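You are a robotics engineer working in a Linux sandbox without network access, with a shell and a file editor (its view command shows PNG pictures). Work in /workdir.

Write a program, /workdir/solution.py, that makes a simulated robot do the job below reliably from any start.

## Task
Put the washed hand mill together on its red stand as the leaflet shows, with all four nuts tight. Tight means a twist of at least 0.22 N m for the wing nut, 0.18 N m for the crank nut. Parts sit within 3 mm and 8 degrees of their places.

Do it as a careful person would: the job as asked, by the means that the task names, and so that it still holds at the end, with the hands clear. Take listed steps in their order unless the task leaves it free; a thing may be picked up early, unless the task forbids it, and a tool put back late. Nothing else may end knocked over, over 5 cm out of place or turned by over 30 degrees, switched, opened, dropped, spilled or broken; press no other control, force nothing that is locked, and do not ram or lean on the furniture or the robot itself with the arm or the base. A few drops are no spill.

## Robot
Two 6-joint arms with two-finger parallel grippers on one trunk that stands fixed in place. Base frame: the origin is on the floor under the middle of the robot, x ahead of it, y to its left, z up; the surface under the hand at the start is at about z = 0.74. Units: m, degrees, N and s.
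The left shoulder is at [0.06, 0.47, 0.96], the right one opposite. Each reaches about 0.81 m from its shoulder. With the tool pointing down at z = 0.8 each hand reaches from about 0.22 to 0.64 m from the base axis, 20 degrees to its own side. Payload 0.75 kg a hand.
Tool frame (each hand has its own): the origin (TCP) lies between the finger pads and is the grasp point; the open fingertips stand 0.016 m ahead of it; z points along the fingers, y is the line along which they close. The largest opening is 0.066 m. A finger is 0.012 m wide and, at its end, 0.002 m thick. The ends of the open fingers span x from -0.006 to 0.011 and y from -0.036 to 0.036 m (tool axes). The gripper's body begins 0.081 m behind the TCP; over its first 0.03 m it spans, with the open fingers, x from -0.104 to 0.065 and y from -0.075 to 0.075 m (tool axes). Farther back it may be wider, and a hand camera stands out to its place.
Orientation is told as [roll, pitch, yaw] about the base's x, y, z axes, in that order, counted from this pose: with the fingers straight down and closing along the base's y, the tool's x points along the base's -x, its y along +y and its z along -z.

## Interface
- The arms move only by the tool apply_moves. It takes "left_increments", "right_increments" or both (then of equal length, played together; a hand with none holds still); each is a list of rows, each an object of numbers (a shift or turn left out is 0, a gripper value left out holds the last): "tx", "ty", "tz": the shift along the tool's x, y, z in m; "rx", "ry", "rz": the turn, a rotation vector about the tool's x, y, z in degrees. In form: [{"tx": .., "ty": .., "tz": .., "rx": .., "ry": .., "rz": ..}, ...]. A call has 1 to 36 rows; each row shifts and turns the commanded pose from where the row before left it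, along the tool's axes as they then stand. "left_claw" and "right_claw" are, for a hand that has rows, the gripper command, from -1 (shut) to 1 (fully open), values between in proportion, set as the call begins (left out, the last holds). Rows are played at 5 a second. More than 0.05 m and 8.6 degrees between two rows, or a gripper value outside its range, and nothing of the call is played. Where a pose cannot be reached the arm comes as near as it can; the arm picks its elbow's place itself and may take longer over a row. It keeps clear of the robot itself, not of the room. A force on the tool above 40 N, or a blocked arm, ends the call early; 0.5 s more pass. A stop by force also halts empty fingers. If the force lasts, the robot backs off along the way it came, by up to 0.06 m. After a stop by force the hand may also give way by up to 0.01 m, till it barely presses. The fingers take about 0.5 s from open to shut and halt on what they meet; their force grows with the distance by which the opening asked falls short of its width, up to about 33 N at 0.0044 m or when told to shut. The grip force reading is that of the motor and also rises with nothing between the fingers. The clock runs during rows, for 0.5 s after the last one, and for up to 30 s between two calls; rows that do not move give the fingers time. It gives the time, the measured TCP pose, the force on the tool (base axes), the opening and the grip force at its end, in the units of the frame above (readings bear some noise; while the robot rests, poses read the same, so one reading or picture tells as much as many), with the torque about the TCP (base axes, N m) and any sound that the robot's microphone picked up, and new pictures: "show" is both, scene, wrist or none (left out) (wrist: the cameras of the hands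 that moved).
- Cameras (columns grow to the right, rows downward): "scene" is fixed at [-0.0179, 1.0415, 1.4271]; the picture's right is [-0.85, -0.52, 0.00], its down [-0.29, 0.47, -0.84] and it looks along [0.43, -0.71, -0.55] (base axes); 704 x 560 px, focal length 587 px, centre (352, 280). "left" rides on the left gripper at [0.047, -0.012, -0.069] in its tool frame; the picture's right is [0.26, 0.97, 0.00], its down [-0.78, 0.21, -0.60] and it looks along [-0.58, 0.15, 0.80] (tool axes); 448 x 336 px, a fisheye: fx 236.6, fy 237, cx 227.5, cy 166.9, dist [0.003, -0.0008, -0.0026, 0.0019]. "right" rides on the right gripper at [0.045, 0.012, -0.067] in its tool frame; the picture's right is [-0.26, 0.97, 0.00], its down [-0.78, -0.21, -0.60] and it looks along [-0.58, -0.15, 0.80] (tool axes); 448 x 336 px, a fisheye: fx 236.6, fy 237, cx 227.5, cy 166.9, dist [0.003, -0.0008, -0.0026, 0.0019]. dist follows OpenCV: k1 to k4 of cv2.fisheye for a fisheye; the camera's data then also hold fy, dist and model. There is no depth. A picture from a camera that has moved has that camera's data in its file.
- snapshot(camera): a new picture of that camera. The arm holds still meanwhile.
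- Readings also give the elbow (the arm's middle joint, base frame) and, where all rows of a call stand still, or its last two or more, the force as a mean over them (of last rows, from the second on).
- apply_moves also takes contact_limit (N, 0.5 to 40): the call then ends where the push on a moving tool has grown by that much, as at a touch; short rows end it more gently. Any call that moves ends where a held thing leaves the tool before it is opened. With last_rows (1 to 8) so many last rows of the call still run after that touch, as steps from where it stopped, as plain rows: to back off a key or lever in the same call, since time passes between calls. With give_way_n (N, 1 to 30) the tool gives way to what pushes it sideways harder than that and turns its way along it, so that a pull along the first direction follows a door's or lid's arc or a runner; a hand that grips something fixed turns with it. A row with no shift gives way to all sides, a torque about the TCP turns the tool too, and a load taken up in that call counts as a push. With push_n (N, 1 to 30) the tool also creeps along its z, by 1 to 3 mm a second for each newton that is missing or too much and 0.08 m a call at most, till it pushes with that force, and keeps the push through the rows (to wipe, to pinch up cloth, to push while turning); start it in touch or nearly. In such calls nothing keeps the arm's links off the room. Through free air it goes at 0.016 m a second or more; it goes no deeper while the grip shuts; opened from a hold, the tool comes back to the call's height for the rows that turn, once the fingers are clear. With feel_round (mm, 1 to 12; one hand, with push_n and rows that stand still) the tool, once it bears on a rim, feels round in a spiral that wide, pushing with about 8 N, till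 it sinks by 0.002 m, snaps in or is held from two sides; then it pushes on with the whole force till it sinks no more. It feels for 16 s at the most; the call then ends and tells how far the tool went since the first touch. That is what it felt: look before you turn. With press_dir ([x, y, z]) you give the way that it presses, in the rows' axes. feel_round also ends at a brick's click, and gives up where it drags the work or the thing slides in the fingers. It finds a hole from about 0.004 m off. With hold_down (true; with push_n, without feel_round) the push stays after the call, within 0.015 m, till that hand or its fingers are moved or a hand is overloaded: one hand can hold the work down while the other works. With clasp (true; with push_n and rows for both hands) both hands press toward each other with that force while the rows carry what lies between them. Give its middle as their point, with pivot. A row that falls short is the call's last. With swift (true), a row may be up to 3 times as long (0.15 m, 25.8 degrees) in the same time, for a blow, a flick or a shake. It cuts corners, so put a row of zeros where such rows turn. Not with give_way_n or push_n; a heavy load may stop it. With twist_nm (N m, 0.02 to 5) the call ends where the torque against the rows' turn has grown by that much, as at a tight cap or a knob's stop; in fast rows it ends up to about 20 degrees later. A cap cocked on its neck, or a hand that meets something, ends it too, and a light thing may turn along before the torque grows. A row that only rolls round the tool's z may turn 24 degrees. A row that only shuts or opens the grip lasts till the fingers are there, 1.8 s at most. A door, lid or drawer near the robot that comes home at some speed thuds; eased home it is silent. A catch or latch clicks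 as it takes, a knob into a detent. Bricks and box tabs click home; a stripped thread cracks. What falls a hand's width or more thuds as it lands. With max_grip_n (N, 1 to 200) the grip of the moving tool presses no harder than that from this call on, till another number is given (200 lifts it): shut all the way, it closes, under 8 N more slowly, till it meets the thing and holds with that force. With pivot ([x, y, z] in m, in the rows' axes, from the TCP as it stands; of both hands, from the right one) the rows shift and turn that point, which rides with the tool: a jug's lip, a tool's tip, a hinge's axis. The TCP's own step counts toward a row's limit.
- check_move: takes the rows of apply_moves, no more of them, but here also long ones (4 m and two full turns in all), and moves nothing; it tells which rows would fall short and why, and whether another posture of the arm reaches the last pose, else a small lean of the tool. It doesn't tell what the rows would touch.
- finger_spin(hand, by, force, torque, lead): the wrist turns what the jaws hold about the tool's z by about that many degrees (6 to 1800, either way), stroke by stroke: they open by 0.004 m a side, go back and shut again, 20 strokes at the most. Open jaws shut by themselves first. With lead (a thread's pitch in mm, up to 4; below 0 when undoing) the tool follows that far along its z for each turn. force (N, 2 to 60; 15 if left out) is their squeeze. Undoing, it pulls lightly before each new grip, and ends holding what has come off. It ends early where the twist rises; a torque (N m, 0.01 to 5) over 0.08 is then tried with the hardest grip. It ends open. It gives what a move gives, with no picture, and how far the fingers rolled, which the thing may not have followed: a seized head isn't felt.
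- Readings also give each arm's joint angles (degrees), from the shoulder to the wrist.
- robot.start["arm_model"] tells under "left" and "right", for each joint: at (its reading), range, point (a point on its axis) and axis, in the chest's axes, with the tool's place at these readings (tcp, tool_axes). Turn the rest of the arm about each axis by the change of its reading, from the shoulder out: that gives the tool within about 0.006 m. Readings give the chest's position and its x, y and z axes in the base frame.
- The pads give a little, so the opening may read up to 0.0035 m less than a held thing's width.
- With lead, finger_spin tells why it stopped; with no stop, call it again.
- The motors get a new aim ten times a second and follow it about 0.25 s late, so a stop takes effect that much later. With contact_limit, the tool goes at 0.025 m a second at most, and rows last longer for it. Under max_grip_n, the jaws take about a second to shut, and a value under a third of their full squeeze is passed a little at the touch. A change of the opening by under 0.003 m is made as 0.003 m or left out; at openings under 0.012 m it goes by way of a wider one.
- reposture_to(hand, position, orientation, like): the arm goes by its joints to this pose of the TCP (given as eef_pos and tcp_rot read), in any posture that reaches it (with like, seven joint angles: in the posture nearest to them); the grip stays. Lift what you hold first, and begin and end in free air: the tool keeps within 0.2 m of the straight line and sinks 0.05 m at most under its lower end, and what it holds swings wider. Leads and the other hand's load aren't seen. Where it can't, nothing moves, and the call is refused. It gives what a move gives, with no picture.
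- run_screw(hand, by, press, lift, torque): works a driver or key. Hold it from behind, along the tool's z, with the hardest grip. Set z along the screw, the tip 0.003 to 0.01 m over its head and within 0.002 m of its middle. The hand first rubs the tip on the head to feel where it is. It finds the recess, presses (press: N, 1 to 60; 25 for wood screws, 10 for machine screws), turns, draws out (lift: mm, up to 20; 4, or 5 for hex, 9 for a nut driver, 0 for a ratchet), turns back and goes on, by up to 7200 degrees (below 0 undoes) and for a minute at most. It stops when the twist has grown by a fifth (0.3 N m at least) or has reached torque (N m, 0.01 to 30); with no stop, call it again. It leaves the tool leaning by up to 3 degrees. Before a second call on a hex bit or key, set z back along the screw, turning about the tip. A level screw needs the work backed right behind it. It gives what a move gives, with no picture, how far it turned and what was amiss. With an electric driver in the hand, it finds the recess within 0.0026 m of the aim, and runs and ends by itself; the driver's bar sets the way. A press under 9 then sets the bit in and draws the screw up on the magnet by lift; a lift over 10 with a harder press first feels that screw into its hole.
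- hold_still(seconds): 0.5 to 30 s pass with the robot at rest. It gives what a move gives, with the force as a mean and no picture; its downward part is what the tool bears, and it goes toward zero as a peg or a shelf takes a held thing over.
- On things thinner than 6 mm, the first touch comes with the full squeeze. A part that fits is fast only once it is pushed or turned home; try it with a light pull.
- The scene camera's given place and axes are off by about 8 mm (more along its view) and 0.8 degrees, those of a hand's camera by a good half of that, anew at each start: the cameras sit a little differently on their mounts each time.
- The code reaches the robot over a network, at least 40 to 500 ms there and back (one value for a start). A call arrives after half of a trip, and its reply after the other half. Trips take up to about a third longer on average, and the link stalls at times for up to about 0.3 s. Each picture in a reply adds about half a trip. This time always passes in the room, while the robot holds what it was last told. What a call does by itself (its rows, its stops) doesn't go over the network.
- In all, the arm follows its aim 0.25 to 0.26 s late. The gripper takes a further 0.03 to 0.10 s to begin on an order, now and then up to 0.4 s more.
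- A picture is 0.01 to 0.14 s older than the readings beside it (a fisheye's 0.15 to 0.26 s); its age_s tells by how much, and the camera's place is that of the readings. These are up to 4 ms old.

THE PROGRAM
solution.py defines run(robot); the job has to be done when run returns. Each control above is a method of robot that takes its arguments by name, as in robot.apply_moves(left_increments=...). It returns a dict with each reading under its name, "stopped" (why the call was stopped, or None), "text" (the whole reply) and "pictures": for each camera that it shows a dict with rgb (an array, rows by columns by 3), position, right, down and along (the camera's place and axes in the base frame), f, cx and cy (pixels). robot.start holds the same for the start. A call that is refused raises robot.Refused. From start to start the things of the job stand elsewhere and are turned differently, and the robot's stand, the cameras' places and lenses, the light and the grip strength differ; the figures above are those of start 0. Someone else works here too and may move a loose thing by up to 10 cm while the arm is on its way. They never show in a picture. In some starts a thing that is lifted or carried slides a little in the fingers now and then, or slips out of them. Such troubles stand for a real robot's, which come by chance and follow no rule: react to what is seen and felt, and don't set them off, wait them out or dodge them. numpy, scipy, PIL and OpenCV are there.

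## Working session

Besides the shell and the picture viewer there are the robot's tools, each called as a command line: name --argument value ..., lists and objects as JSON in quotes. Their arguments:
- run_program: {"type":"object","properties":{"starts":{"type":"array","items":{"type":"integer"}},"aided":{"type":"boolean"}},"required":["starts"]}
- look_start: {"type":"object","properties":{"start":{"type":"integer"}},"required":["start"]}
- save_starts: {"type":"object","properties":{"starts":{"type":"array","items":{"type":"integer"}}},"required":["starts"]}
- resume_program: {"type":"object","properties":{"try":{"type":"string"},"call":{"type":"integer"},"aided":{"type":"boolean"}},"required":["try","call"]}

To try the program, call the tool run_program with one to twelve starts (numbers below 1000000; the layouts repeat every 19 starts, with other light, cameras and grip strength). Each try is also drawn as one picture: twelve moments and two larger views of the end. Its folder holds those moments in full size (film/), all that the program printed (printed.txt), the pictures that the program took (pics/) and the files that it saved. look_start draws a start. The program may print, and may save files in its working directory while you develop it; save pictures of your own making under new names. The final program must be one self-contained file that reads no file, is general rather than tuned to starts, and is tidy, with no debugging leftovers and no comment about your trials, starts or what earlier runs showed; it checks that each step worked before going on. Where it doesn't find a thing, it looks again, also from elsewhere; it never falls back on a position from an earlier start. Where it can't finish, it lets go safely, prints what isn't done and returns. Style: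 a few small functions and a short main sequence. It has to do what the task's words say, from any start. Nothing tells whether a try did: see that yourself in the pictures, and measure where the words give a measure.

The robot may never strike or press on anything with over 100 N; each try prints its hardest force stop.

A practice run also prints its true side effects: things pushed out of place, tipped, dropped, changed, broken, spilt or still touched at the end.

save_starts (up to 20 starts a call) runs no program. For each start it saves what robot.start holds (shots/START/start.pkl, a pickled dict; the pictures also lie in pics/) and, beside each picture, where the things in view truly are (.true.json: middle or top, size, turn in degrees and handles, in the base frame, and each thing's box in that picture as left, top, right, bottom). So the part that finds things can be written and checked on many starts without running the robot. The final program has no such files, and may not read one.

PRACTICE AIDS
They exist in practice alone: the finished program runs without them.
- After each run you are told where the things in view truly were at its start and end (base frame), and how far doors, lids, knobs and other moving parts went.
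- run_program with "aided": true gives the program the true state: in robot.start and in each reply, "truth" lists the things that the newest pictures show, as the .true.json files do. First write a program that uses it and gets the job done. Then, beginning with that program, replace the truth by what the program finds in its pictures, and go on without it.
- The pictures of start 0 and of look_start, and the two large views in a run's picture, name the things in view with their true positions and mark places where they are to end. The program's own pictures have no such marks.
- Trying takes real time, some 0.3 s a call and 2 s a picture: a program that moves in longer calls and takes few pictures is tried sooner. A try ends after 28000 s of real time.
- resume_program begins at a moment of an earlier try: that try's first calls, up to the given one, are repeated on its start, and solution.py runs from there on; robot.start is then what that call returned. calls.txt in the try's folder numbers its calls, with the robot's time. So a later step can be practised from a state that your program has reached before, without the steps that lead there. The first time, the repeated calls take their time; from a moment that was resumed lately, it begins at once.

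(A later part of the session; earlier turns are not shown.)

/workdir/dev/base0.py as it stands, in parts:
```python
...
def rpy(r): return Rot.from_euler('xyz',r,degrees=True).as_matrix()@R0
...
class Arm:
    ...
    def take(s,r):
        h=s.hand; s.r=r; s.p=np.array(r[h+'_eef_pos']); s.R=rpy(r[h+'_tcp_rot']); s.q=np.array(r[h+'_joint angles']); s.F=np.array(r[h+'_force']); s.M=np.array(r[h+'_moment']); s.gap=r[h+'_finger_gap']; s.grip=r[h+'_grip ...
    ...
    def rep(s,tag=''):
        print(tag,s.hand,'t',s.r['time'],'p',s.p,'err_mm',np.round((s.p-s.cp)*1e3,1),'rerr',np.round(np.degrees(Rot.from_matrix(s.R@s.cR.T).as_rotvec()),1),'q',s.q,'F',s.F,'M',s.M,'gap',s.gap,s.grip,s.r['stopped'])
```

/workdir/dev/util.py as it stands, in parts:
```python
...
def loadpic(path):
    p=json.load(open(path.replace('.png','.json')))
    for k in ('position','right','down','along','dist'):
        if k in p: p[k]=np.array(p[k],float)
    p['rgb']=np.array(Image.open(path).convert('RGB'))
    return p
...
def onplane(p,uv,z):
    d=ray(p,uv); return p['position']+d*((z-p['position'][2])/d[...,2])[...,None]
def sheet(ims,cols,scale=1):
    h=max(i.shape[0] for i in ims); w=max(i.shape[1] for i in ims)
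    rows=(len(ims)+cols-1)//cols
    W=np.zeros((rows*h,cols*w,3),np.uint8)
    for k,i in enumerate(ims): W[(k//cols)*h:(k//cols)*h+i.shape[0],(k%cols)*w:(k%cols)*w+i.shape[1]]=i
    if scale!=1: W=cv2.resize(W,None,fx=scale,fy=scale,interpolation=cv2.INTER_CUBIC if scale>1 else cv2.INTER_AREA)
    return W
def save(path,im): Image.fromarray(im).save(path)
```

```bash
cd /workdir; cat runs/003_start0/printed.txt | head -50; ls runs/003_start0 runs/003_start0/pics; cat runs/003_start0/calls.txt | head
```

```text
/workdir/runs/003_start0 ['.link', 'solution.py', 'printed.txt', 'pics'] 3.13.15 (main, Aug  5 2026, 12:25:43) [GCC 15.3.0] True 2
['Refused', 'start']
 right t 1.6 p [ 0.3509 -0.2992  1.0461] err_mm [ 0.9  0.8 -3.9] rerr [-0.1  0.5 -0.1] q [30.4 -3.8  0.  97.1  0.1 87.2 30.4] F [ 1.1  1.3 -0.3] M [-0.08  0.06  0.02] gap 0.066 0.0 None
[-0.8194 -0.1604  0.5503]
 left t 4.0 p [0.6277 0.2716 1.0094] err_mm [-143.2   -8.4   38. ] rerr [-0.   7.7  0.2] q [20.9 53.8  0.  13.9 -5.1 98.9 19.7] F [-1.9  1.1  0.3] M [-0.05 -0.07  0.01] gap 0.066 0.1 None
time: 4.0
left_eef_pos: [0.6277, 0.2716, 1.0094]
left_tcp_rot: [0.0, -14.3, 0.2]
left_force: [-1.9, 1.1, 0.3]
left_moment: [-0.05, -0.07, 0.01]
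left_finger_gap: 0.066
left_grip_force: 0.1
left_joint angles: [20.9, 53.8, 0.0, 13.9, -5.1, 98.9, 19.7]
left_elbow: [0.3188, 0.371, 1.0889]
left hand out of reach, approached as far as the arm can: row 9 (row 9: the arm is stretched; short by 0.035 m and 2.0 degrees)
right_eef_pos: [0.3505, -0.2993, 1.0458]
right_tcp_rot: [-0.1, 0.5, -0.1]
right_force: [2.4, 1.4, 1.0]
right_moment: [-0.05, 0.08, 0.01]
right_finger_gap: 0.066
right_grip_force: 0.1
right_joint angles: [30.4, -3.9, 0.0, 97.2, 0.2, 87.2, 30.4]
right_elbow: [0.0938, -0.4499, 1.2629]
left joints allow a turn about the tool's z of: [190.0, -150.0]
chest position: [0.0002, 0.0001, 0.96]
chest axes: [[1.0, 0.0, 0.0], [0.0, 1.0, 0.0], [0.0, 0.0, 1.0]]
dict_keys(['stopped', 'text', 'time', 'left_eef_pos', 'left_tcp_rot', 'left_force', 'left_moment', 'left_finger_gap', 'left_grip_force', 'left_joint angles', 'left_elbow', 'left hand out of reach, approached as far as the arm can', 'right_eef_pos', 'right_tcp_rot', 'right_force', 'right_moment', 'right_finger_gap', 'right_grip_force', 'right_joint angles', 'right_elbow', "left joints allow a turn about the tool's z of", 'chest position', 'chest axes', 'truth', 'pictures'])
 left t 4.8 p [0.6278 0.2717 1.0096] err_mm [-170.2  130.    38.2] rerr [-0.   7.6  0.2] q [20.9 54.1  0.  13.1 -5.2 99.3 19.7] F [-0.1  0.9 -0.2] M [-0.03  0.02 -0.02] gap 0.066 0.1 None
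 left t 5.7 p [0.6281 0.2679 1.0047] err_mm [-197.   264.4   33.3] rerr [ 0.1  7.8 -0.2] q [21.3 55.3  0.  11.8 -5.2 99.6 19.6] F [ 0.7 -0.3 -0.2] M [0.03 0.08 0.02] gap 0.066 0.1 None
 left t 8.5 p [0.5187 0.5372 0.9392] err_mm [-206.   266.1   39.2] rerr [-0.9  8.5 -0.1] q [ -9.6  15.1   0.   94.6   3.6  57.3 -11.2] F [ 3.9  0.5 -0.1] M [ 0.01  0.06 -0.06] gap 0.066 0.0 None
 left t 10.3 p [0.5458 0.3997 0.9453] err_mm [-206.   266.9   45.3] rerr [-0.6  7.5 -0.3] q [ 8.9 18.9  0.  87.7 -1.8 59.1  9.4] F [-2.2  0.4 -1.6] M [-0.04 -0.05  0.04] gap 0.066 0.1 None
 left t 12.1 p [0.5747 0.2599 0.9433] err_mm [-204.2  265.4   43.3] rerr [-0.3  7.5 -0.5] q [24.2 32.9  0.  65.4 -5.9 68.5 25.3] F [-3.1  1.1 -0.6] M [-0.03 -0.05  0.01] gap 0.066 0.1 None
 left t 14.6 p [0.4659 0.5245 0.8808] err_mm [-214.3  262.1   49.6] rerr [-0.8  8.3 -0.1] q [ -9.   10.9   0.  113.3   4.3  42.6 -11.9] F [ 2.7  0.3 -1.2] M [ 0.    0.1  -0.01] gap 0.066 0.0 None
 left t 16.4 p [0.4907 0.3873 0.8859] err_mm [-216.5  263.2   54.7] rerr [-0.6  7.4 -0.2] q [ 12.   14.5   0.  106.9  -3.5  44.2  14.1] F [-2.2  0.4  0.8] M [-0.05 -0.03  0.03] gap 0.066 0.1 None
 left t 18.2 p [0.5204 0.2504 0.8843] err_mm [-213.9  264.5   53.1] rerr [-0.3  7.4 -0.3] q [28.  27.3  0.  86.7 -8.1 53.3 31.8] F [-3.   1.   0.1] M [-0.09 -0.04 -0.01] gap 0.066 0.0 None
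 left t 21.4 p [0.2594 0.5147 1.0809] err_mm [-190.6  264.7   80.9] rerr [-1.   7.6 -0.2] q [-12.  -24.1   0.  110.1  -0.7 101.6 -12.3] F [-0.6  0.5 -0.1] M [ 0.02 -0.08  0.  ] gap 0.066 0.1 None
 left t 22.6 p [0.2594 0.5147 1.081 ] err_mm [-190.6  264.7   81. ] rerr [-1.   7.6 -0.2] q [-12.  -24.1   0.  110.1  -0.7 101.6 -12.3] F [-0.7 -0.3 -2. ] M [-0.01 -0.11 -0.02] gap 0.066 0.0 None
 left t 23.8 p [0.2594 0.5147 1.081 ] err_mm [-190.6  264.7   81. ] rerr [-1.   7.6 -0.2] q [-12.  -24.1   0.  110.1  -0.7 101.6 -12.3] F [-1.1 -1.1 -1.3] M [ 0.04 -0.07 -0.02] gap 0.066 0.1 None
 left t 24.5 p [0.2601 0.5149 1.0819] err_mm [-190.9  264.9   81.9] rerr [-1.   7.4 -0.2] q [-12.  -24.1   0.  109.9  -0.7 101.7 -12.3] F [-0.8  0.1 -0.8] M [-0.01 -0.09 -0.01] gap 0.066 0.1 None
 left t 25.3 p [0.2601 0.5149 1.082 ] err_mm [-191.9  264.9   82. ] rerr [-1.   7.4 -0.2] q [-12.  -24.1   0.  109.9  -0.7 101.7 -12.3] F [ 0.3 -0.3 -0.7] M [-0.03  0.01 -0.03] gap 0.066 0.0 None
 left t 26.0 p [0.2601 0.5149 1.082 ] err_mm [-192.9  264.9   82. ] rerr [-1.   7.4 -0.2] q [-12.  -24.1   0.  109.9  -0.7 101.7 -12.3] F [-0.5 -0.2  0.1] M [ 0.01 -0.01 -0.03] gap 0.066 0.1 None
 left t 26.8 p [0.2601 0.5149 1.082 ] err_mm [-193.9  264.9   82. ] rerr [-0.9  7.4 -0.2] q [-12.  -24.1   0.  109.9  -0.7 101.7 -12.3] F [-1.1 -0.4 -1.5] M [-0.07  0.01 -0.03] gap 0.066 0.0 None
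 left t 27.6 p [0.2611 0.5151 1.082 ] err_mm [-193.9  265.1   82. ] rerr [-1.   7.5 -0.2] q [-12.  -23.9   0.  109.8  -0.7 101.7 -12.3] F [-1.6 -0.6 -0.8] M [-0.06  0.02 -0.01] gap 0.066 0.1 None
 left t 28.3 p [0.2619 0.5147 1.0813] err_mm [-194.1  264.7   81.3] rerr [-0.9  7.5 -0.1] q [-11.8 -23.7   0.  109.8  -0.7 101.5 -12.1] F [-1.4 -1.1 -0.6] M [-0.02  0.04  0.01] gap 0.066 0.0 None
 left t 29.1 p [0.2624 0.5145 1.0811] err_mm [-192.6  264.5   81.1] rerr [-0.9  7.4 -0.2] q [-11.7 -23.7   0.  109.8  -0.7 101.4 -12.1] F [-0.4 -0.4  0.6] M [-0.05  0.08  0.03] gap 0.066 0.1 None
 left t 29.8 p [0.2624 0.5145 1.0811] err_mm [-191.6  264.5   81.1] rerr [-0.9  7.4 -0.2] q [-11.7 -23.7   0.  109.8  -0.7 101.4 -12.1] F [0.3 0.9 0.7] M [-0.03  0.07 -0.04] gap 0.066 0.2 None
 left t 30.6 p [0.2623 0.5148 1.0811] err_mm [-190.7  264.8   81.1] rerr [-0.9  7.4 -0.2] q [-11.8 -23.7   0.  109.7  -0.7 101.4 -12.2] F [ 1.7  0.6 -0.7] M [-0.02 -0.03  0.03] gap 0.066 0.1 None
 left t 31.3 p [0.2623 0.5154 1.0815] err_mm [-189.7  265.4   81.5] rerr [-0.9  7.3 -0.2] q [-12.  -23.8   0.  109.7  -0.7 101.4 -12.3] F [ 1.7 -0.9  0.9] M [ 0.   -0.04  0.  ] gap 0.066 0.1 None
 left t 32.1 p [0.2619 0.5153 1.082 ] err_mm [-189.1  265.3   82. ] rerr [-0.9  7.2 -0.2] q [-12.  -23.9   0.  109.7  -0.7 101.5 -12.3] F [2.5 0.1 0.7] M [-0.01 -0.08  0.01] gap 0.066 0.0 None
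 left t 32.8 p [0.2604 0.5148 1.0829] err_mm [-189.6  264.8   82.9] rerr [-0.9  7.2 -0.2] q [-12.  -24.2   0.  109.8  -0.7 101.6 -12.3] F [2.5 0.8 0.8] M [-0.02 -0.09  0.  ] gap 0.066 0.1 None
runs/003_start0:
calls.txt
film
film.png
pics
printed.txt
solution.py

runs/003_start0/pics:
000_left.json
000_left.png
000_right.json
000_right.png
000_scene.json
000_scene.png
002_left.json
002_left.png
003_left.json
003_left.png
004_left.json
004_left.png
006_left.json
006_left.png
007_left.json
007_left.png
008_left.json
008_left.png
010_left.json
010_left.png
011_left.json
011_left.png
012_left.json
012_left.png
014_left.json
014_left.png
014_scene.json
014_scene.png
1 1.6 s apply_moves
2 4.0 s apply_moves
3 4.8 s apply_moves
4 5.7 s apply_moves
5 8.5 s apply_moves
6 10.3 s apply_moves
7 12.1 s apply_moves
8 14.6 s apply_moves
9 16.4 s apply_moves
10 18.2 s apply_moves
```

View /workdir/runs/003_start0/film.png

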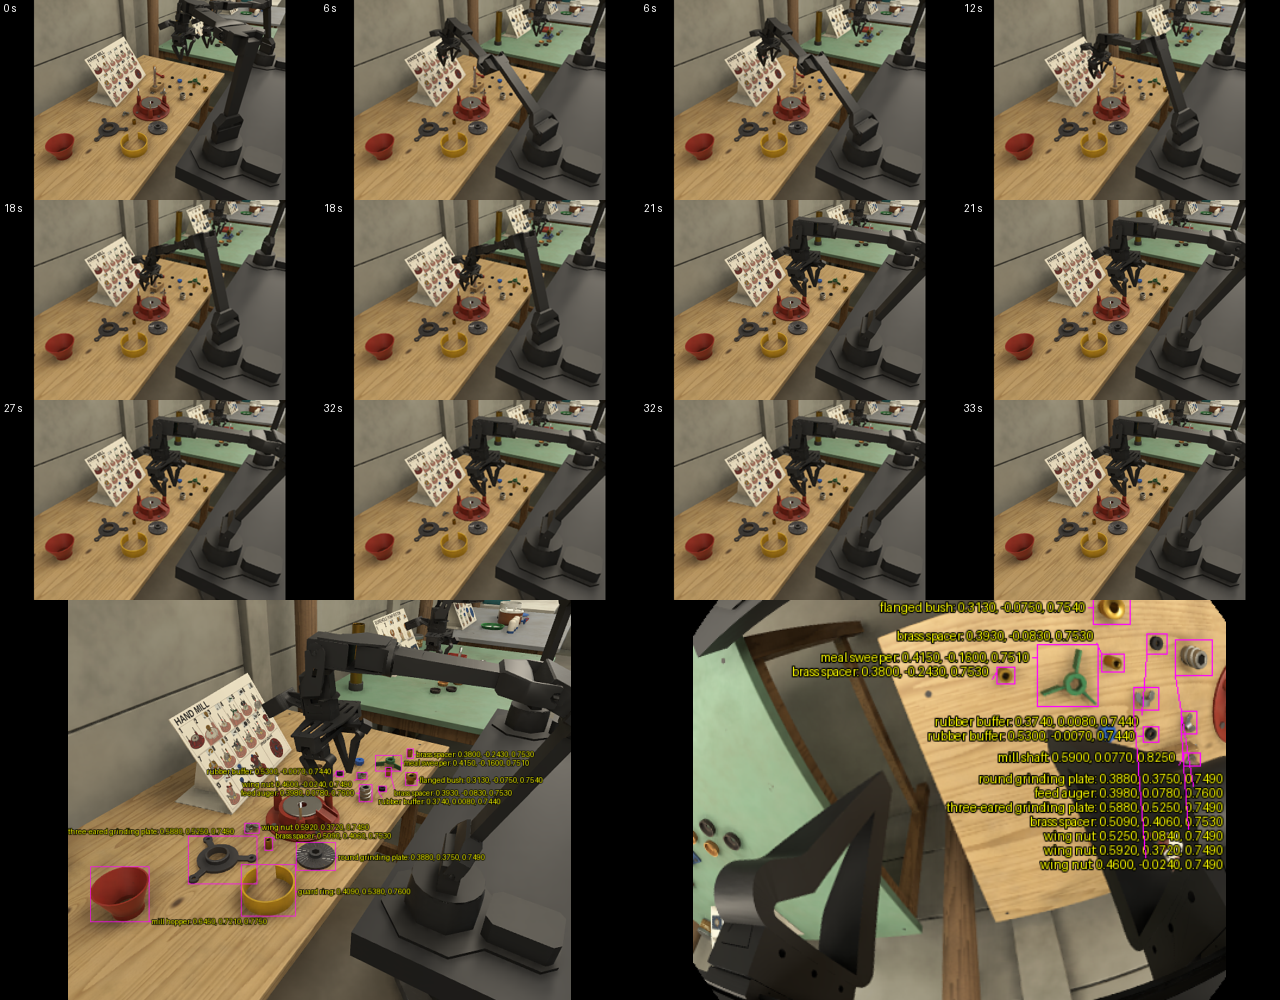

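```bash
cd /workdir; cat > dev/kin0.py <<'E'
SH={'left':np.array([0.06,0.47,0.96]),'right':np.array([0.06,-0.47,0.96])}
SG={'left':np.array([-1,1,1,-1,1,-1.]),'right':np.ones(6)}
def Rx(a): c,s=np.cos(a),np.sin(a); return np.array([[1,0,0],[0,c,-s],[0,s,c]])
def Ry(a): c,s=np.cos(a),np.sin(a); return np.array([[c,0,s],[0,1,0],[-s,0,c]])
def Rz(a): c,s=np.cos(a),np.sin(a); return np.array([[c,-s,0],[s,c,0],[0,0,1]])
def q6(hand,q7): return np.radians(np.delete(np.array(q7,float),2))*SG[hand]
def fk(hand,q):
    R=Rz(q[0])@Ry(q[1]); p=SH[hand]+R@[0.05955,0,0.3]
    R=R@Ry(q[2]); p=p+R@[0,0,0.3]
    R=R@Rz(q[3])@Ry(q[4])@Rz(q[5]); return p+R@[0,0,0.1997],R
def ik(hand,p,R):
    w=p-R[:,2]*0.1997-SH[hand]; a=np.arctan2(w[1],w[0]); r=np.hypot(w[0],w[1]); d=np.linalg.norm(w)
    l1=np.hypot(0.05955,0.3); b=np.arctan2(0.05955,0.3); c=(d*d-l1*l1-0.09)/(0.6*l1)
    if abs(c)>1: return None
    e=np.arccos(c); s=np.arctan2(r,w[2])-np.arctan2(0.3*np.sin(e),l1+0.3*np.cos(e))
    M=(Rz(a)@Ry(s+e)).T@R
    sg=1 if M[0,2]>=0 else -1
    return np.array([a,s-b,e+b,np.arctan2(sg*M[1,2],sg*M[0,2]),sg*np.arccos(np.clip(M[2,2],-1,1)),np.arctan2(sg*M[2,1],-sg*M[2,0])])
E
python3 - <<'E'
exec(open('/workdir/dev/base0.py').read()); exec(open('/workdir/dev/kin0.py').read())
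import cv2
for s in range(19):
    st=pickle.load(open(f'/workdir/shots/{s}/start.pkl','rb'))
    o=[]
    for h in ('left','right'):
        m=st['arm_model'][h]; q=q6(h,m['at']); p,R=fk(h,q)
        g=cv2.cvtColor(st['pictures'][h]['rgb'],cv2.COLOR_RGB2GRAY).astype(float)
        sh=np.percentile(np.abs(cv2.Laplacian(cv2.GaussianBlur(g,(0,0),0.6),-1)),99.5)
        pc=st['pictures'][h]; Rm=np.array(m['tool_axes']).T; pm=np.array(st[h+'_eef_pos'])
        o+=[np.round((p-pm)*1e3,1),np.round(np.degrees(Rot.from_matrix(R@Rm.T).as_rotvec()),2),round(sh),np.round(Rm.T@(pc['position']-pm)*1e3,1),pc['f'],pc['cx'],pc['cy']]
        assert np.allclose(ik(h,p,R),q)
    print(s,*o)
for h in ('left','right'):
    m=st['arm_model'][h];Rm=np.array(m['tool_axes']).T;pc=st['pictures'][h]
    print(np.array([Rm.T@pc[k] for k in('right','down','along')]),pc['dist'],pc['fy'])
E
```

```text
0 [ 0.1 -0.1  0. ] [-0.    0.05 -0.05] 39 [ 47.1 -13.  -69.3] 236.6 227.5 166.9 [-0.3 -0.   0.1] [-0.    0.05  0.04] 78 [ 44.5  11.3 -65.3] 236.6 227.5 166.9
1 [ 0.1 -0.2  0.1] [-0.    0.04 -0.05] 54 [ 47.9 -13.7 -70.9] 236.6 227.5 166.9 [ 0.1 -0.3  0. ] [-0.    0.05  0.04] 34 [ 47.6  11.7 -69.3] 236.6 227.5 166.9
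2 [0.1 0.  0.2] [-0.    0.04 -0.05] 43 [ 47.9 -13.1 -71. ] 236.6 227.5 166.9 [-0.1 -0.2  0.2] [0.   0.05 0.05] 29 [ 47.7  11.9 -69.7] 236.6 227.5 166.9
3 [-0.  -0.3  0.1] [-0.01  0.04 -0.04] 61 [ 48.1 -13.5 -70.9] 236.6 227.5 166.9 [-0.1 -0.   0.1] [0.01 0.04 0.04] 25 [ 47.6  12.1 -69.6] 236.6 227.5 166.9
4 [-0.   0.1  0. ] [-0.    0.05 -0.04] 53 [ 48.  -13.3 -70.8] 236.6 227.5 166.9 [-0.  -0.  -0.1] [-0.01  0.06  0.05] 26 [ 47.5  12.2 -69.5] 236.6 227.5 166.9
5 [-0.   0.  -0.1] [ 0.    0.04 -0.04] 55 [ 48.2 -13.4 -70.7] 236.6 227.5 166.9 [-0.1 -0.1  0.3] [-0.    0.05  0.05] 45 [ 47.4  12.  -69.7] 236.6 227.5 166.9
6 [ 0. -0.  0.] [-0.01  0.04 -0.04] 53 [ 48.2 -13.6 -70.6] 236.6 227.5 166.9 [-0.1  0.   0.1] [0.01 0.04 0.04] 59 [ 47.7  11.9 -69.5] 236.6 227.5 166.9
7 [-0.1 -0.   0.2] [-0.01  0.04 -0.05] 38 [ 48.2 -13.4 -70.8] 236.6 227.5 166.9 [-0.1  0.1  0.1] [0.   0.05 0.05] 58 [ 47.7  12.4 -69.5] 236.6 227.5 166.9
8 [-0.1 -0.   0. ] [-0.    0.05 -0.04] 41 [ 48.3 -13.4 -70.9] 236.6 227.5 166.9 [-0.  -0.2  0.1] [0.01 0.04 0.04] 28 [ 47.6  11.9 -69.6] 236.6 227.5 166.9
9 [-0.1 -0.1 -0. ] [ 0.    0.05 -0.04] 48 [ 48.1 -13.6 -70.8] 236.6 227.5 166.9 [-0.1 -0.2 -0. ] [-0.    0.05  0.04] 33 [ 47.7  11.8 -69.5] 236.6 227.5 166.9
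10 [-0.   0.   0.1] [-0.01  0.04 -0.04] 67 [ 48.  -13.5 -70.8] 236.6 227.5 166.9 [-0.1  0.1  0.3] [0.   0.05 0.04] 42 [ 47.6  12.2 -69.7] 236.6 227.5 166.9
11 [ 0.  -0.1  0.1] [ 0.    0.05 -0.05] 35 [ 47.9 -13.5 -70.7] 236.6 227.5 166.9 [-0.  -0.1 -0.1] [0.   0.05 0.04] 52 [ 47.6  11.8 -69.2] 236.6 227.5 166.9
12 [ 0.1 -0.3  0.2] [-0.01  0.04 -0.05] 52 [ 47.9 -13.4 -71.3] 236.6 227.5 166.9 [-0.2 -0.2  0.2] [0.   0.04 0.05] 51 [ 47.8  12.  -69.5] 236.6 227.5 166.9
13 [-0.1 -0.1 -0.2] [ 0.01  0.05 -0.04] 52 [ 48.3 -13.6 -70.7] 236.6 227.5 166.9 [-0.1 -0.3  0.1] [-0.01  0.05  0.04] 44 [ 47.5  11.9 -69.4] 236.6 227.5 166.9
14 [-0.  -0.2  0.1] [ 0.    0.05 -0.04] 46 [ 48.1 -13.7 -70.9] 236.6 227.5 166.9 [-0.2 -0.   0.1] [0.   0.05 0.04] 30 [ 47.6  11.9 -69.5] 236.6 227.5 166.9
15 [-0.2  0.1  0. ] [ 0.01  0.05 -0.04] 35 [ 48.2 -13.4 -71. ] 236.6 227.5 166.9 [-0.2  0.   0.2] [0.   0.05 0.05] 78 [ 47.6  12.2 -69.5] 236.6 227.5 166.9
16 [-0.   0.   0.1] [ 0.    0.04 -0.04] 54 [ 47.9 -13.6 -71. ] 236.6 227.5 166.9 [0.  0.1 0.1] [-0.01  0.05  0.04] 48 [ 47.5  12.2 -69.7] 236.6 227.5 166.9
17 [ 0.  -0.1 -0.2] [-0.    0.05 -0.04] 58 [ 47.9 -13.4 -70.7] 236.6 227.5 166.9 [-0.2 -0.1 -0. ] [-0.    0.05  0.05] 77 [ 47.6  12.1 -69.3] 236.6 227.5 166.9
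18 [ 0.  -0.2  0.1] [-0.    0.04 -0.05] 36 [ 48.1 -13.6 -70.9] 236.6 227.5 166.9 [-0.1 -0.2 -0. ] [-0.    0.05  0.04] 71 [ 47.8  12.  -69.5] 236.6 227.5 166.9
[[ 0.2558  0.9667 -0.0016]
 [-0.7755  0.2042 -0.5974]
 [-0.5772  0.154   0.8019]] [ 0.003  -0.0008 -0.0026  0.0019] 237.0
[[-0.2564  0.9666 -0.0021]
 [-0.7755 -0.2072 -0.5964]
 [-0.5768 -0.1514  0.8027]] [ 0.003  -0.0008 -0.0026  0.0019] 237.0
```

```bash
cd /workdir; python3 - <<'E'
import sys; sys.path.insert(0,'/workdir/dev')
from util import *
ims=[loadpic(f'/workdir/shots/17/pics/000_{c}.png')['rgb'] for c in ('scene','left','right')]
W=np.zeros((672,704+448,3),np.uint8); W[:560,:704]=ims[0]; W[:336,704:]=ims[1]; W[336:,704:]=ims[2]
save('tmp/a.png',W)
E
```

```text
(no output)
```

View /workdir/tmp/a.png

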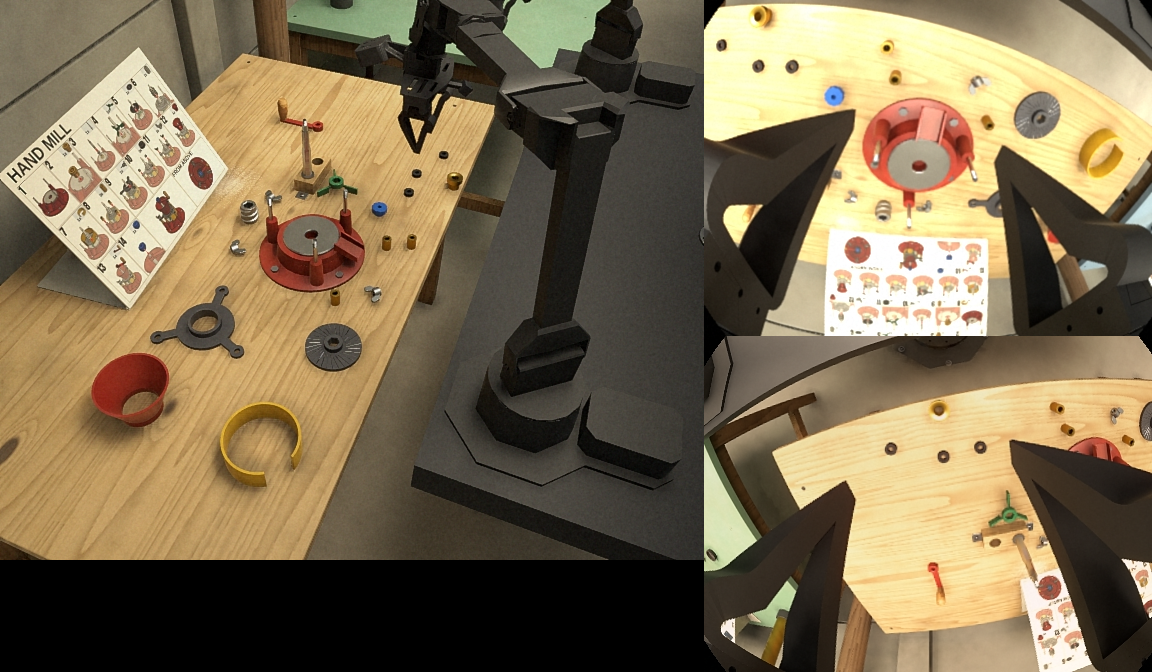

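```bash
cd /workdir; python3 - <<'E'
import sys; sys.path.insert(0,'/workdir/dev')
from util import *
ims=[]
for s in range(19):
  for c in ('left','right'):
    im=loadpic(f'/workdir/shots/{s}/pics/000_{c}.png')['rgb'].copy(); cv2.putText(im,f'{s}{c[0]}',(5,40),0,1.3,(0,255,255),3); ims.append(im)
save('tmp/a.png',sheet(ims,6,0.55))
E
```

```text
(no output)
```

View /workdir/tmp/a.png

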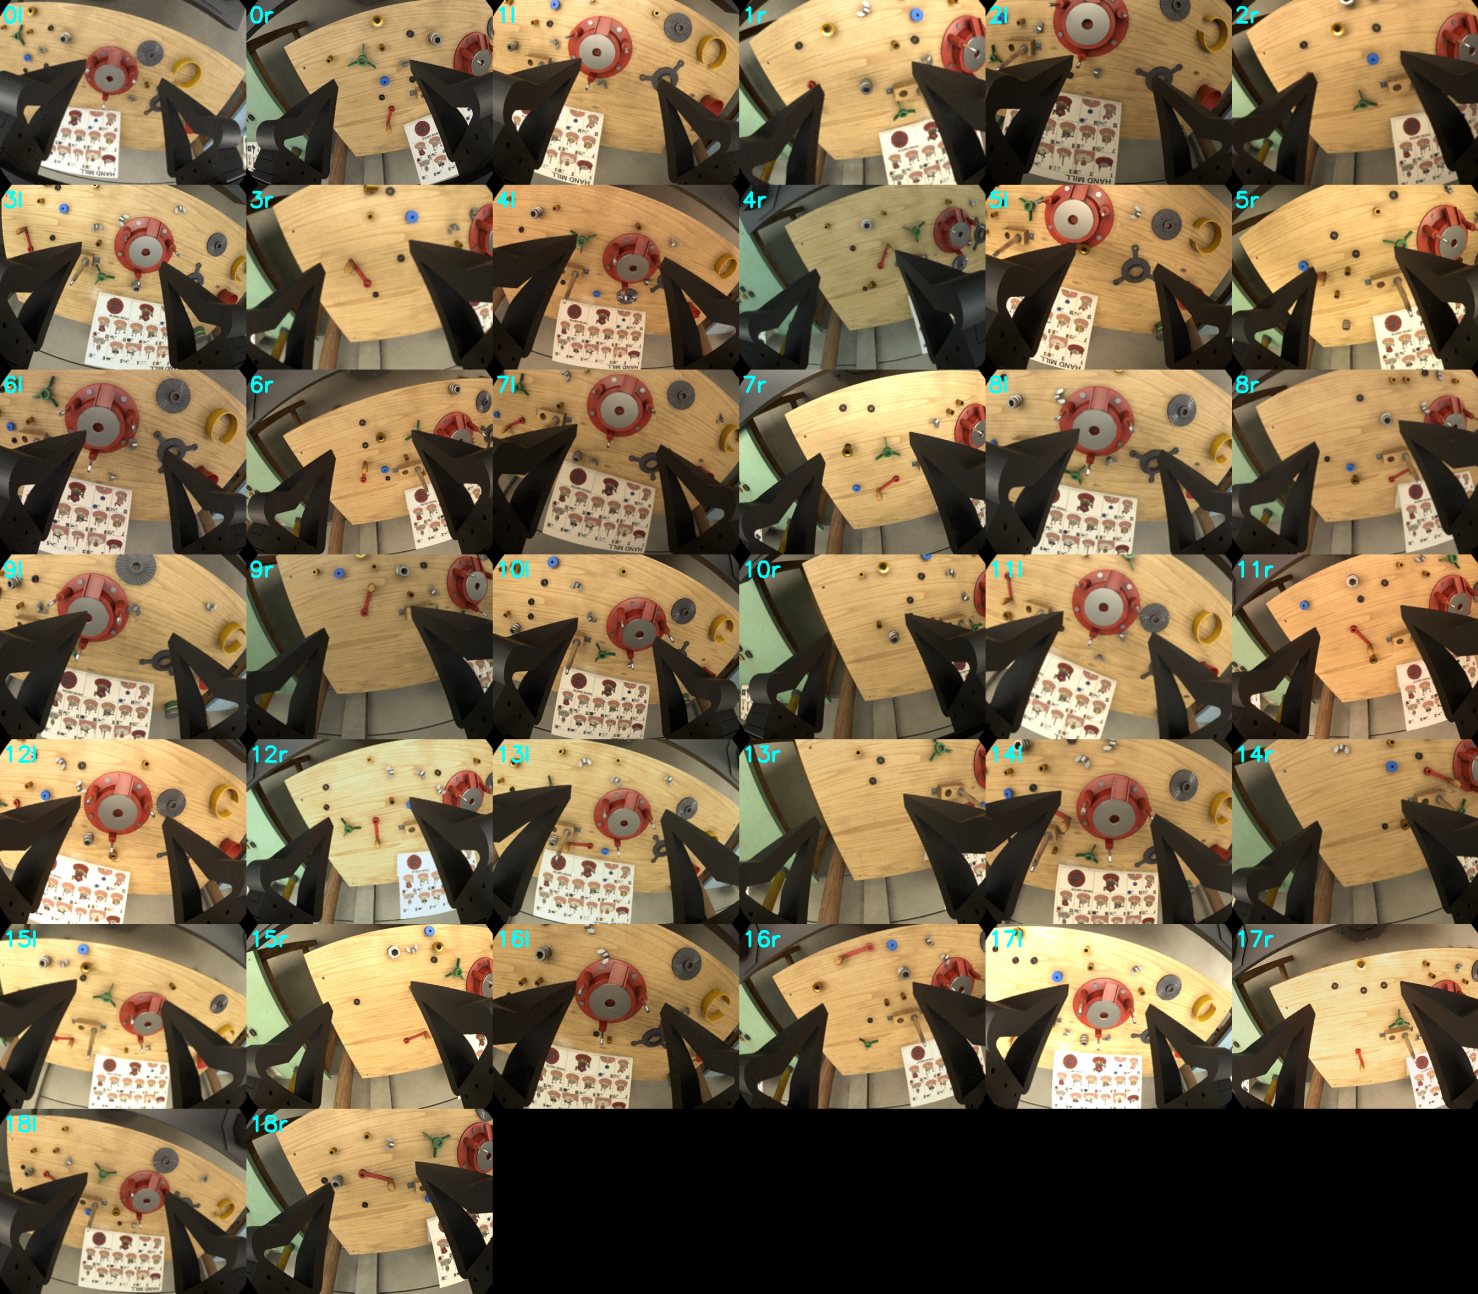

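```bash
cd /workdir; cat > dev/arm1.py <<'E'
exec(open('/workdir/dev/base0.py').read()); exec(open('/workdir/dev/kin0.py').read())
LOG=[]
LIM=np.radians([[-175,175],[-104,70],[2,178],[-175,175],[-105,126],[-175,175]])
def okq(q): return q is not None and np.all(q>LIM[:,0]+0.05) and np.all(q<LIM[:,1]-0.05) and q[2]>np.radians(20)
def aim(az,tilt,roll):
    """tool leaning by tilt (away, toward azimuth az), rolled about z"""
    return Rz(np.radians(az))@Ry(np.pi-np.radians(tilt))@Rz(np.radians(roll))
CT={'left':np.array([0.048,-0.0135,-0.0708]),'right':np.array([0.0476,0.012,-0.0695])}
AL={'left':np.array([-0.5772,0.154,0.8019]),'right':np.array([-0.5768,-0.1514,0.8027])}
class Arm2(Arm):
    def __init__(s,robot,hand):
        super().__init__(robot,hand); s.cp=s.p+[0,0,0.003]
    def play(s,poses,still=0,claw=None,**kw):
        rows=[]; p,R=s.cp,s.cR
        for p2,R2 in poses:
            rows.append(dict(zip(('tx','ty','tz','rx','ry','rz'),map(float,[*(R.T@(p2-p)),*np.degrees(Rot.from_matrix(R.T@R2).as_rotvec())])))); p,R=p2,R2
        rows+=[{'tx':0.0}]*still
        if claw is not None: kw[s.hand+'_claw']=claw
        s.cp,s.cR=p,R
        while rows:
            k=dict(kw)
            if len(rows)>36: k.pop('show',None)
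            r=s.robot.apply_moves(**{s.hand+'_increments':rows[:36]},**k); rows=rows[36:]
            s.take(r)
            if r['stopped'] or 'out of reach' in r['text']:
                print('STOP',r['stopped'],[l for l in r['text'].split('\n') if not l.startswith(('left_','right_','chest','time'))]); s.cp,s.cR=s.p.copy(),s.R.copy(); break
        LOG.append(dict(r,hand=s.hand,cp=s.cp,cR=s.cR)); return r
    def jgo(s,p,R,step=0.04,astep=8,**kw):
        q0=ik(s.hand,s.cp,s.cR); q1=ik(s.hand,np.array(p,float),R)
        if not okq(q1): print('unreachable',p,None if q1 is None else np.degrees(q1)); return None
        n=1
        while True:
            ps=[fk(s.hand,q0+(q1-q0)*i/n) for i in range(n+1)]
            if all(np.linalg.norm(a[0]-b[0])<step and np.degrees(Rot.from_matrix(a[1].T@b[1]).magnitude())<astep for a,b in zip(ps,ps[1:])): break
            n+=1
        return s.play(ps[1:],**kw)
    def lgo(s,p,R=None,step=0.04,astep=8,**kw):
        p=np.array(p,float); R=s.cR if R is None else R
        dv=Rot.from_matrix(s.cR.T@R).as_rotvec()
        n=max(1,int(np.ceil(np.linalg.norm(p-s.cp)/step)),int(np.ceil(np.degrees(np.linalg.norm(dv))/astep)))
        return s.play([(s.cp+(p-s.cp)*i/n,s.cR@Rot.from_rotvec(dv*i/n).as_matrix()) for i in range(1,n+1)],**kw)
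    def az(s,p): return np.degrees(np.arctan2(p[1]-SH[s.hand][1],p[0]-SH[s.hand][0]))
    def view(s,c,dist,tilt,roll,daz=0,tag=None):
        R=aim(s.az(c)+daz,tilt,roll); p=np.array(c)-R@AL[s.hand]*dist-R@CT[s.hand]
        r=s.jgo(p,R,still=3,show='wrist')
        if r: LOG[-1]['tag']=tag
        return r
def dump(): pickle.dump(LOG,open('log.pkl','wb'))
E
cat > solution.py <<'E'
exec(open('/workdir/dev/arm1.py').read())
import sys; sys.path.insert(0,'/workdir/dev')
from util import onplane
def run(robot):
    L=Arm2(robot,'left'); Rr=Arm2(robot,'right')
    Rr.jgo([0.3,-0.4,1.05],rpy([0,0,0]))
    sc=robot.start['pictures']['scene']
    a,b=onplane(sc,[[229,191],[426,171]],0.74); print(a,b)
    u=(b-a)/np.linalg.norm(b-a); back=np.cross([0,0,1],u); up=back*0.168+[0,0,0.25]
    for v in (0.75,0.47,0.2):
        for uu in (0.1,0.3,0.5,0.7,0.9):
            c=a+(b-a)*uu+up*v
            for d in (0.15,0.18,0.21,0.25):
                R=aim(L.az(c)*0.6,75,165); p=c-R@AL['left']*d-R@CT['left']
                if okq(ik('left',p,R)): break
            print(c,d,p)
            if v==0.75 and uu==0.1: L.jgo([0.5,0.35,1.1],aim(-10,60,165))
            L.jgo(p,R,still=3,show='wrist'); LOG[-1]['tag']='leaf'; L.rep()
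    L.jgo([0.5,0.35,1.1],aim(-10,60,165))
    dump()
E
```

```text
(no output)
```

run_program --starts '[10]' --aided true

```text
start 10: the program ran to its end; ended at 68 s after 19 calls; force stops 0; side effects: none; picture: runs/004_start10/film.png
truly, at the start (base frame, m): flanged bush middle [0.322, -0.166, 0.754], turned -43.0 degrees; mill shaft middle [0.54, 0.077, 0.825], turned -90.0 degrees; meal sweeper middle [0.583, 0.184, 0.751], turned -172.0 degrees; round grinding plate middle [0.344, 0.395, 0.749], turned 156.0 degrees; feed auger middle [0.547, -0.178, 0.76], turned -26.0 degrees; guard ring middle [0.335, 0.603, 0.76], turned 169.0 degrees; three-eared grinding plate middle [0.552, 0.467, 0.749], turned -150.0 degrees; brass spacer middle [0.327, -0.228, 0.753], turned 64.0 degrees; rubber buffer middle [0.368, -0.057, 0.744], turned -44.0 degrees; brass spacer middle [0.494, -0.217, 0.753], turned -169.0 degrees; rubber buffer middle [0.437, -0.104, 0.744], turned -107.0 degrees; brass spacer middle [0.292, 0.161, 0.753], turned -17.0 degrees; rubber buffer middle [0.492, -0.108, 0.744], turned -5.0 degrees; mill hopper middle [0.592, 0.712, 0.775], turned -77.0 degrees; mill crank middle [0.567, -0.02, 0.772], turned 15.0 degrees; wing nut middle [0.364, 0.048, 0.749], turned 77.0 degrees
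truly, at the end (base frame, m): flanged bush middle [0.322, -0.166, 0.754], turned -43.0 degrees; mill shaft middle [0.54, 0.077, 0.825], turned -90.0 degrees; meal sweeper middle [0.571, 0.123, 0.751], turned 126.0 degrees; round grinding plate middle [0.344, 0.395, 0.749], turned 156.0 degrees; feed auger middle [0.547, -0.178, 0.76], turned -26.0 degrees; guard ring middle [0.335, 0.603, 0.76], turned 169.0 degrees; three-eared grinding plate middle [0.552, 0.469, 0.749], turned -150.0 degrees; brass spacer middle [0.327, -0.228, 0.753], turned 64.0 degrees; rubber buffer middle [0.368, -0.057, 0.744], turned -44.0 degrees; brass spacer middle [0.494, -0.217, 0.753], turned -169.0 degrees; rubber buffer middle [0.437, -0.104, 0.744], turned -107.0 degrees; brass spacer middle [0.292, 0.161, 0.753], turned -17.0 degrees; rubber buffer middle [0.492, -0.108, 0.744], turned -5.0 degrees; mill hopper middle [0.592, 0.712, 0.775], turned -77.0 degrees; mill crank middle [0.567, -0.02, 0.772], turned 15.0 degrees; wing nut middle [0.364, 0.048, 0.749], turned 77.0 degrees
31.7    0.    92.9    3.9  -17.7 -167.7] F [ 3.4 -0.5 -1.4] M [0.   0.   0.03] gap 0.0659 0.0 None
[0.7864 0.2311 0.8575] 0.15 [0.7519 0.2574 0.9039]
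 left t 33.5 p [0.7508 0.258  0.9   ] err_mm [-1.1  0.6 -3.9] rerr [ 0.   0.6 -0.1] q [ 19.3  51.1   0.   68.5  30.  -16.  168.2] F [-2.9  0.8  0.9] M [ 0.   -0.1   0.03] gap 0.0659 0.1 None
[0.7784 0.148  0.8575] 0.15 [0.7457 0.1764 0.9039]
 left t 35.3 p [0.743  0.174  0.8997] err_mm [-2.7 -2.4 -4.2] rerr [-0.6  0.8 -0.4] q [ 26.3  56.    0.   58.6  51.8 -13.9 147.9] F [-3.3  1.2  1.6] M [ 0.01 -0.05  0.02] gap 0.0659 0.0 None
[0.7705 0.0649 0.8575] 0.15 [0.7395 0.0951 0.9039]
 left t 46.3 p [0.7391 0.0952 0.8992] err_mm [-0.4  0.1 -4.7] rerr [-0.3  0.9 -0.1] q [ 32.4  65.5   0.   39.3 -84.7  13.9 -76. ] F [-1.7  1.2  1.7] M [ 0.02 -0.01 -0.11] gap 0.0659 0.0 None
[0.7571 0.4016 0.79  ] 0.15 [0.7195 0.4231 0.8364]
 left t 50.1 p [0.717  0.4143 0.819 ] err_mm [ -2.5  -8.8 -17.4] rerr [-1.7  1.7 -0.3] q [   5.1   51.1    0.    87.8    1.7  -32.4 -164.3] F [ 3.9 -2.7 -0.5] M [-0.07  0.18  0.14] gap 0.0659 0.3 None
[0.7492 0.3185 0.79  ] 0.15 [0.7132 0.3426 0.8364]
 left t 51.9 p [0.7093 0.3396 0.8224] err_mm [ -3.9  -3.  -14. ] rerr [-0.5  1.5 -0.3] q [  12.8   51.1    0.    87.1    9.1  -32.  -170.7] F [-1.7  0.   0.8] M [-0.01  0.   -0.07] gap 0.0659 0.0 None
[0.7412 0.2354 0.79  ] 0.25 [0.6501 0.3039 0.9072]
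unreachable [0.6501 0.3039 0.9072] [-17.7052  33.5102 103.2122 -11.4954 -32.156  173.1311]
 left t 51.9 p [0.7093 0.3396 0.8224] err_mm [ -3.9  -3.  -14. ] rerr [-0.5  1.5 -0.3] q [  12.8   51.1    0.    87.1    9.1  -32.  -170.7] F [-1.7  0.   0.8] M [-0.01  0.   -0.07] gap 0.0659 0.0 None
[0.7333 0.1523 0.79  ] 0.25 [0.6468 0.2266 0.9072]
unreachable [0.6468 0.2266 0.9072] [ -25.7187   36.6539   96.7863  -20.8483  -29.8388 -179.4828]
 left t 51.9 p [0.7093 0.3396 0.8224] err_mm [ -3.9  -3.  -14. ] rerr [-0.5  1.5 -0.3] q [  12.8   51.1    0.    87.1    9.1  -32.  -170.7] F [-1.7  0.   0.8] M [-0.01  0.   -0.07] gap 0.0659 0.0 None
[0.7253 0.0693 0.79  ] 0.15 [0.6947 0.0999 0.8364]
 left t 62.7 p [0.7088 0.1236 0.8414] err_mm [14.1 23.7  5. ] rerr [ 1.5 -0.6  1.7] q [ 32.1  61.7   0.   60.   43.9 -22.1 155.7] F [-2.3  4.9  5.1] M [ 0.36  0.41 -0.53] gap 0.0659 0.0 None
STOP None ["left hand out of reach, approached as far as the arm can: row 25 (row 25: the arm can't take that pose from this posture; short by 0.009 m and 7.0 degrees)", "left joints allow a turn about the tool's z of: [350.0, -340.0]"]
```

```bash
cd /workdir; python3 - <<'E'
import sys,pickle; sys.path.insert(0,'/workdir/dev')
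from util import *
L=pickle.load(open('runs/004_start10/log.pkl','rb'))
ims=[r['pictures']['left']['rgb'] for r in L if r.get('pictures')]
print(len(ims))
save('tmp/a.png',sheet(ims[:13],4,0.9))
E
```

```text
13
```

View /workdir/tmp/a.png

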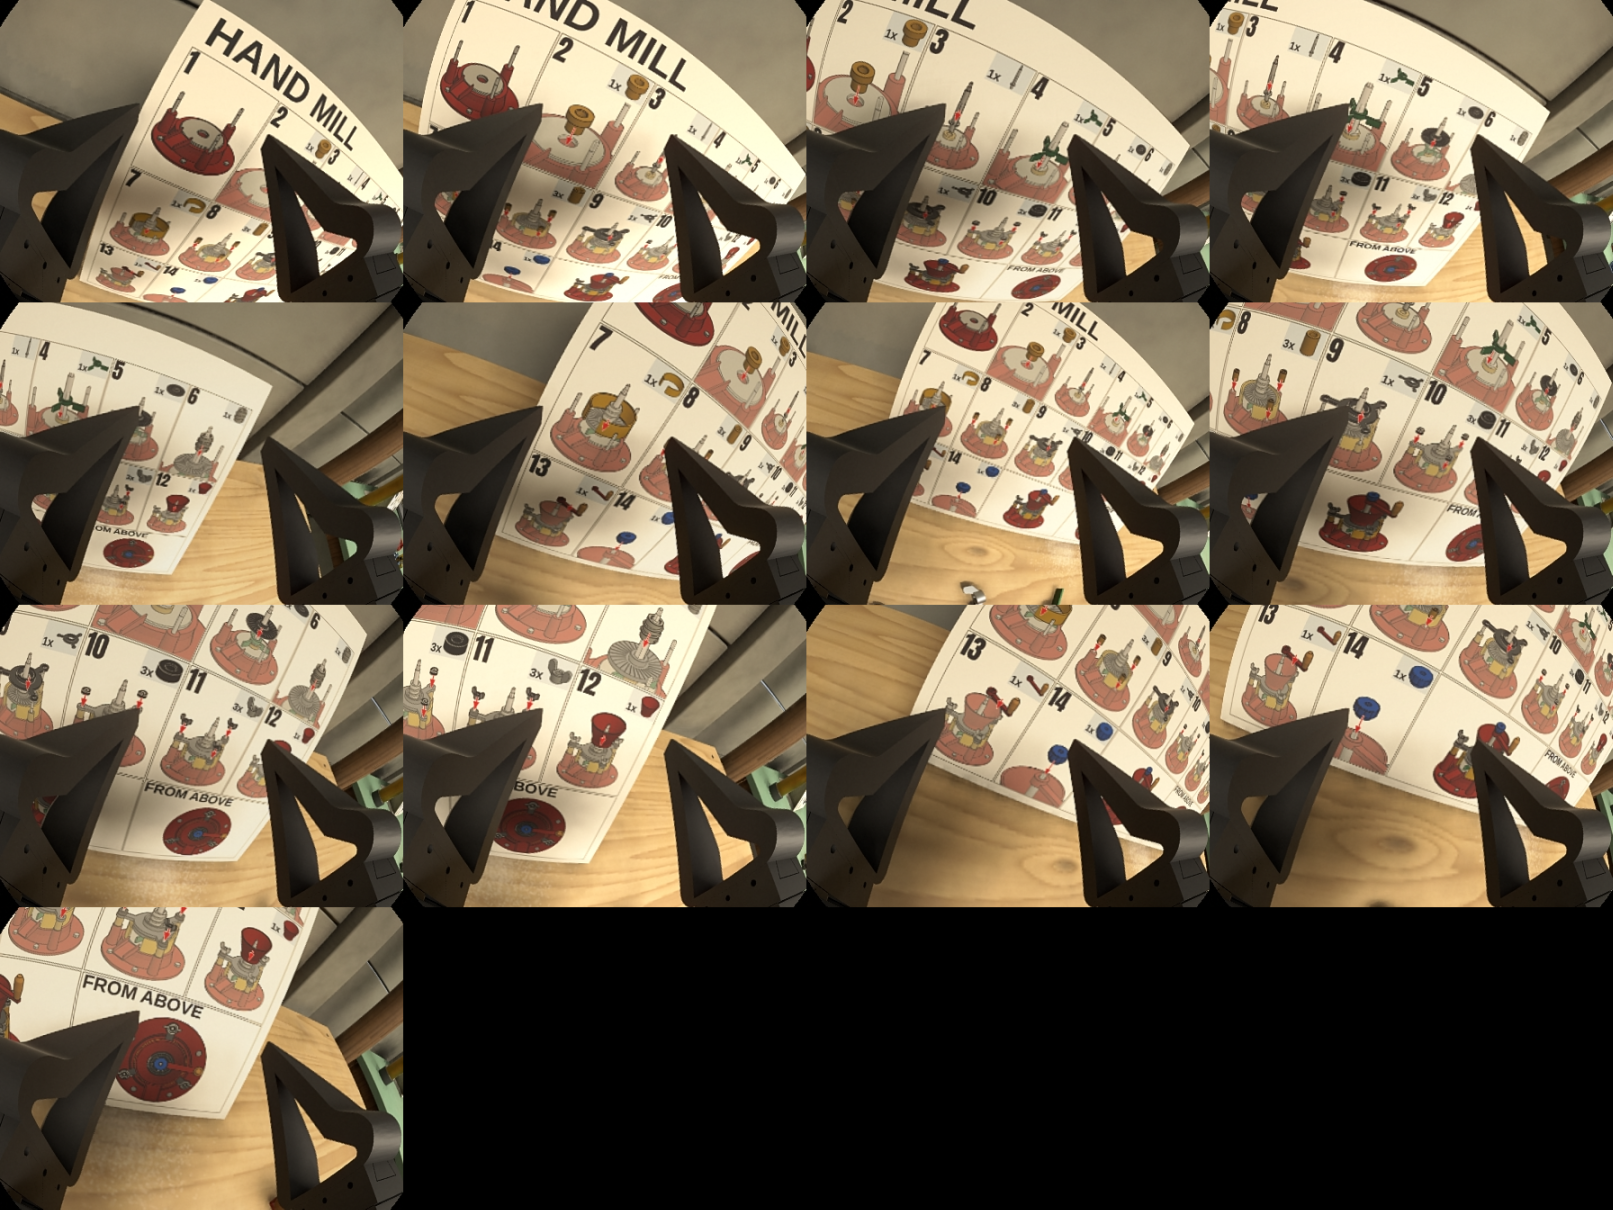

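```bash
cd /workdir; python3 - <<'E'
import sys,pickle; sys.path.insert(0,'/workdir/dev')
from util import *
L=pickle.load(open('runs/004_start10/log.pkl','rb'))
ims=[r['pictures']['left']['rgb'] for r in L if r.get('pictures')]
def cr(i,x,y):
    x=int(x/0.9-(i%4)*448); y=int(y/0.9-(i//4)*336)
    return cv2.getRectSubPix(ims[i],(130,130),(x,y))
c=[cr(0,195,130),cr(1,575,135),cr(2,955,105),cr(3,1368,125),cr(3,1425,145),cr(9,640,650),cr(5,597,420),cr(7,1262,390),cr(7,1355,420),cr(8,195,748),cr(10,980,705),cr(12,160,1062)]
save('tmp/a.png',sheet(c,4,2.7))
E
```

```text
(no output)
```

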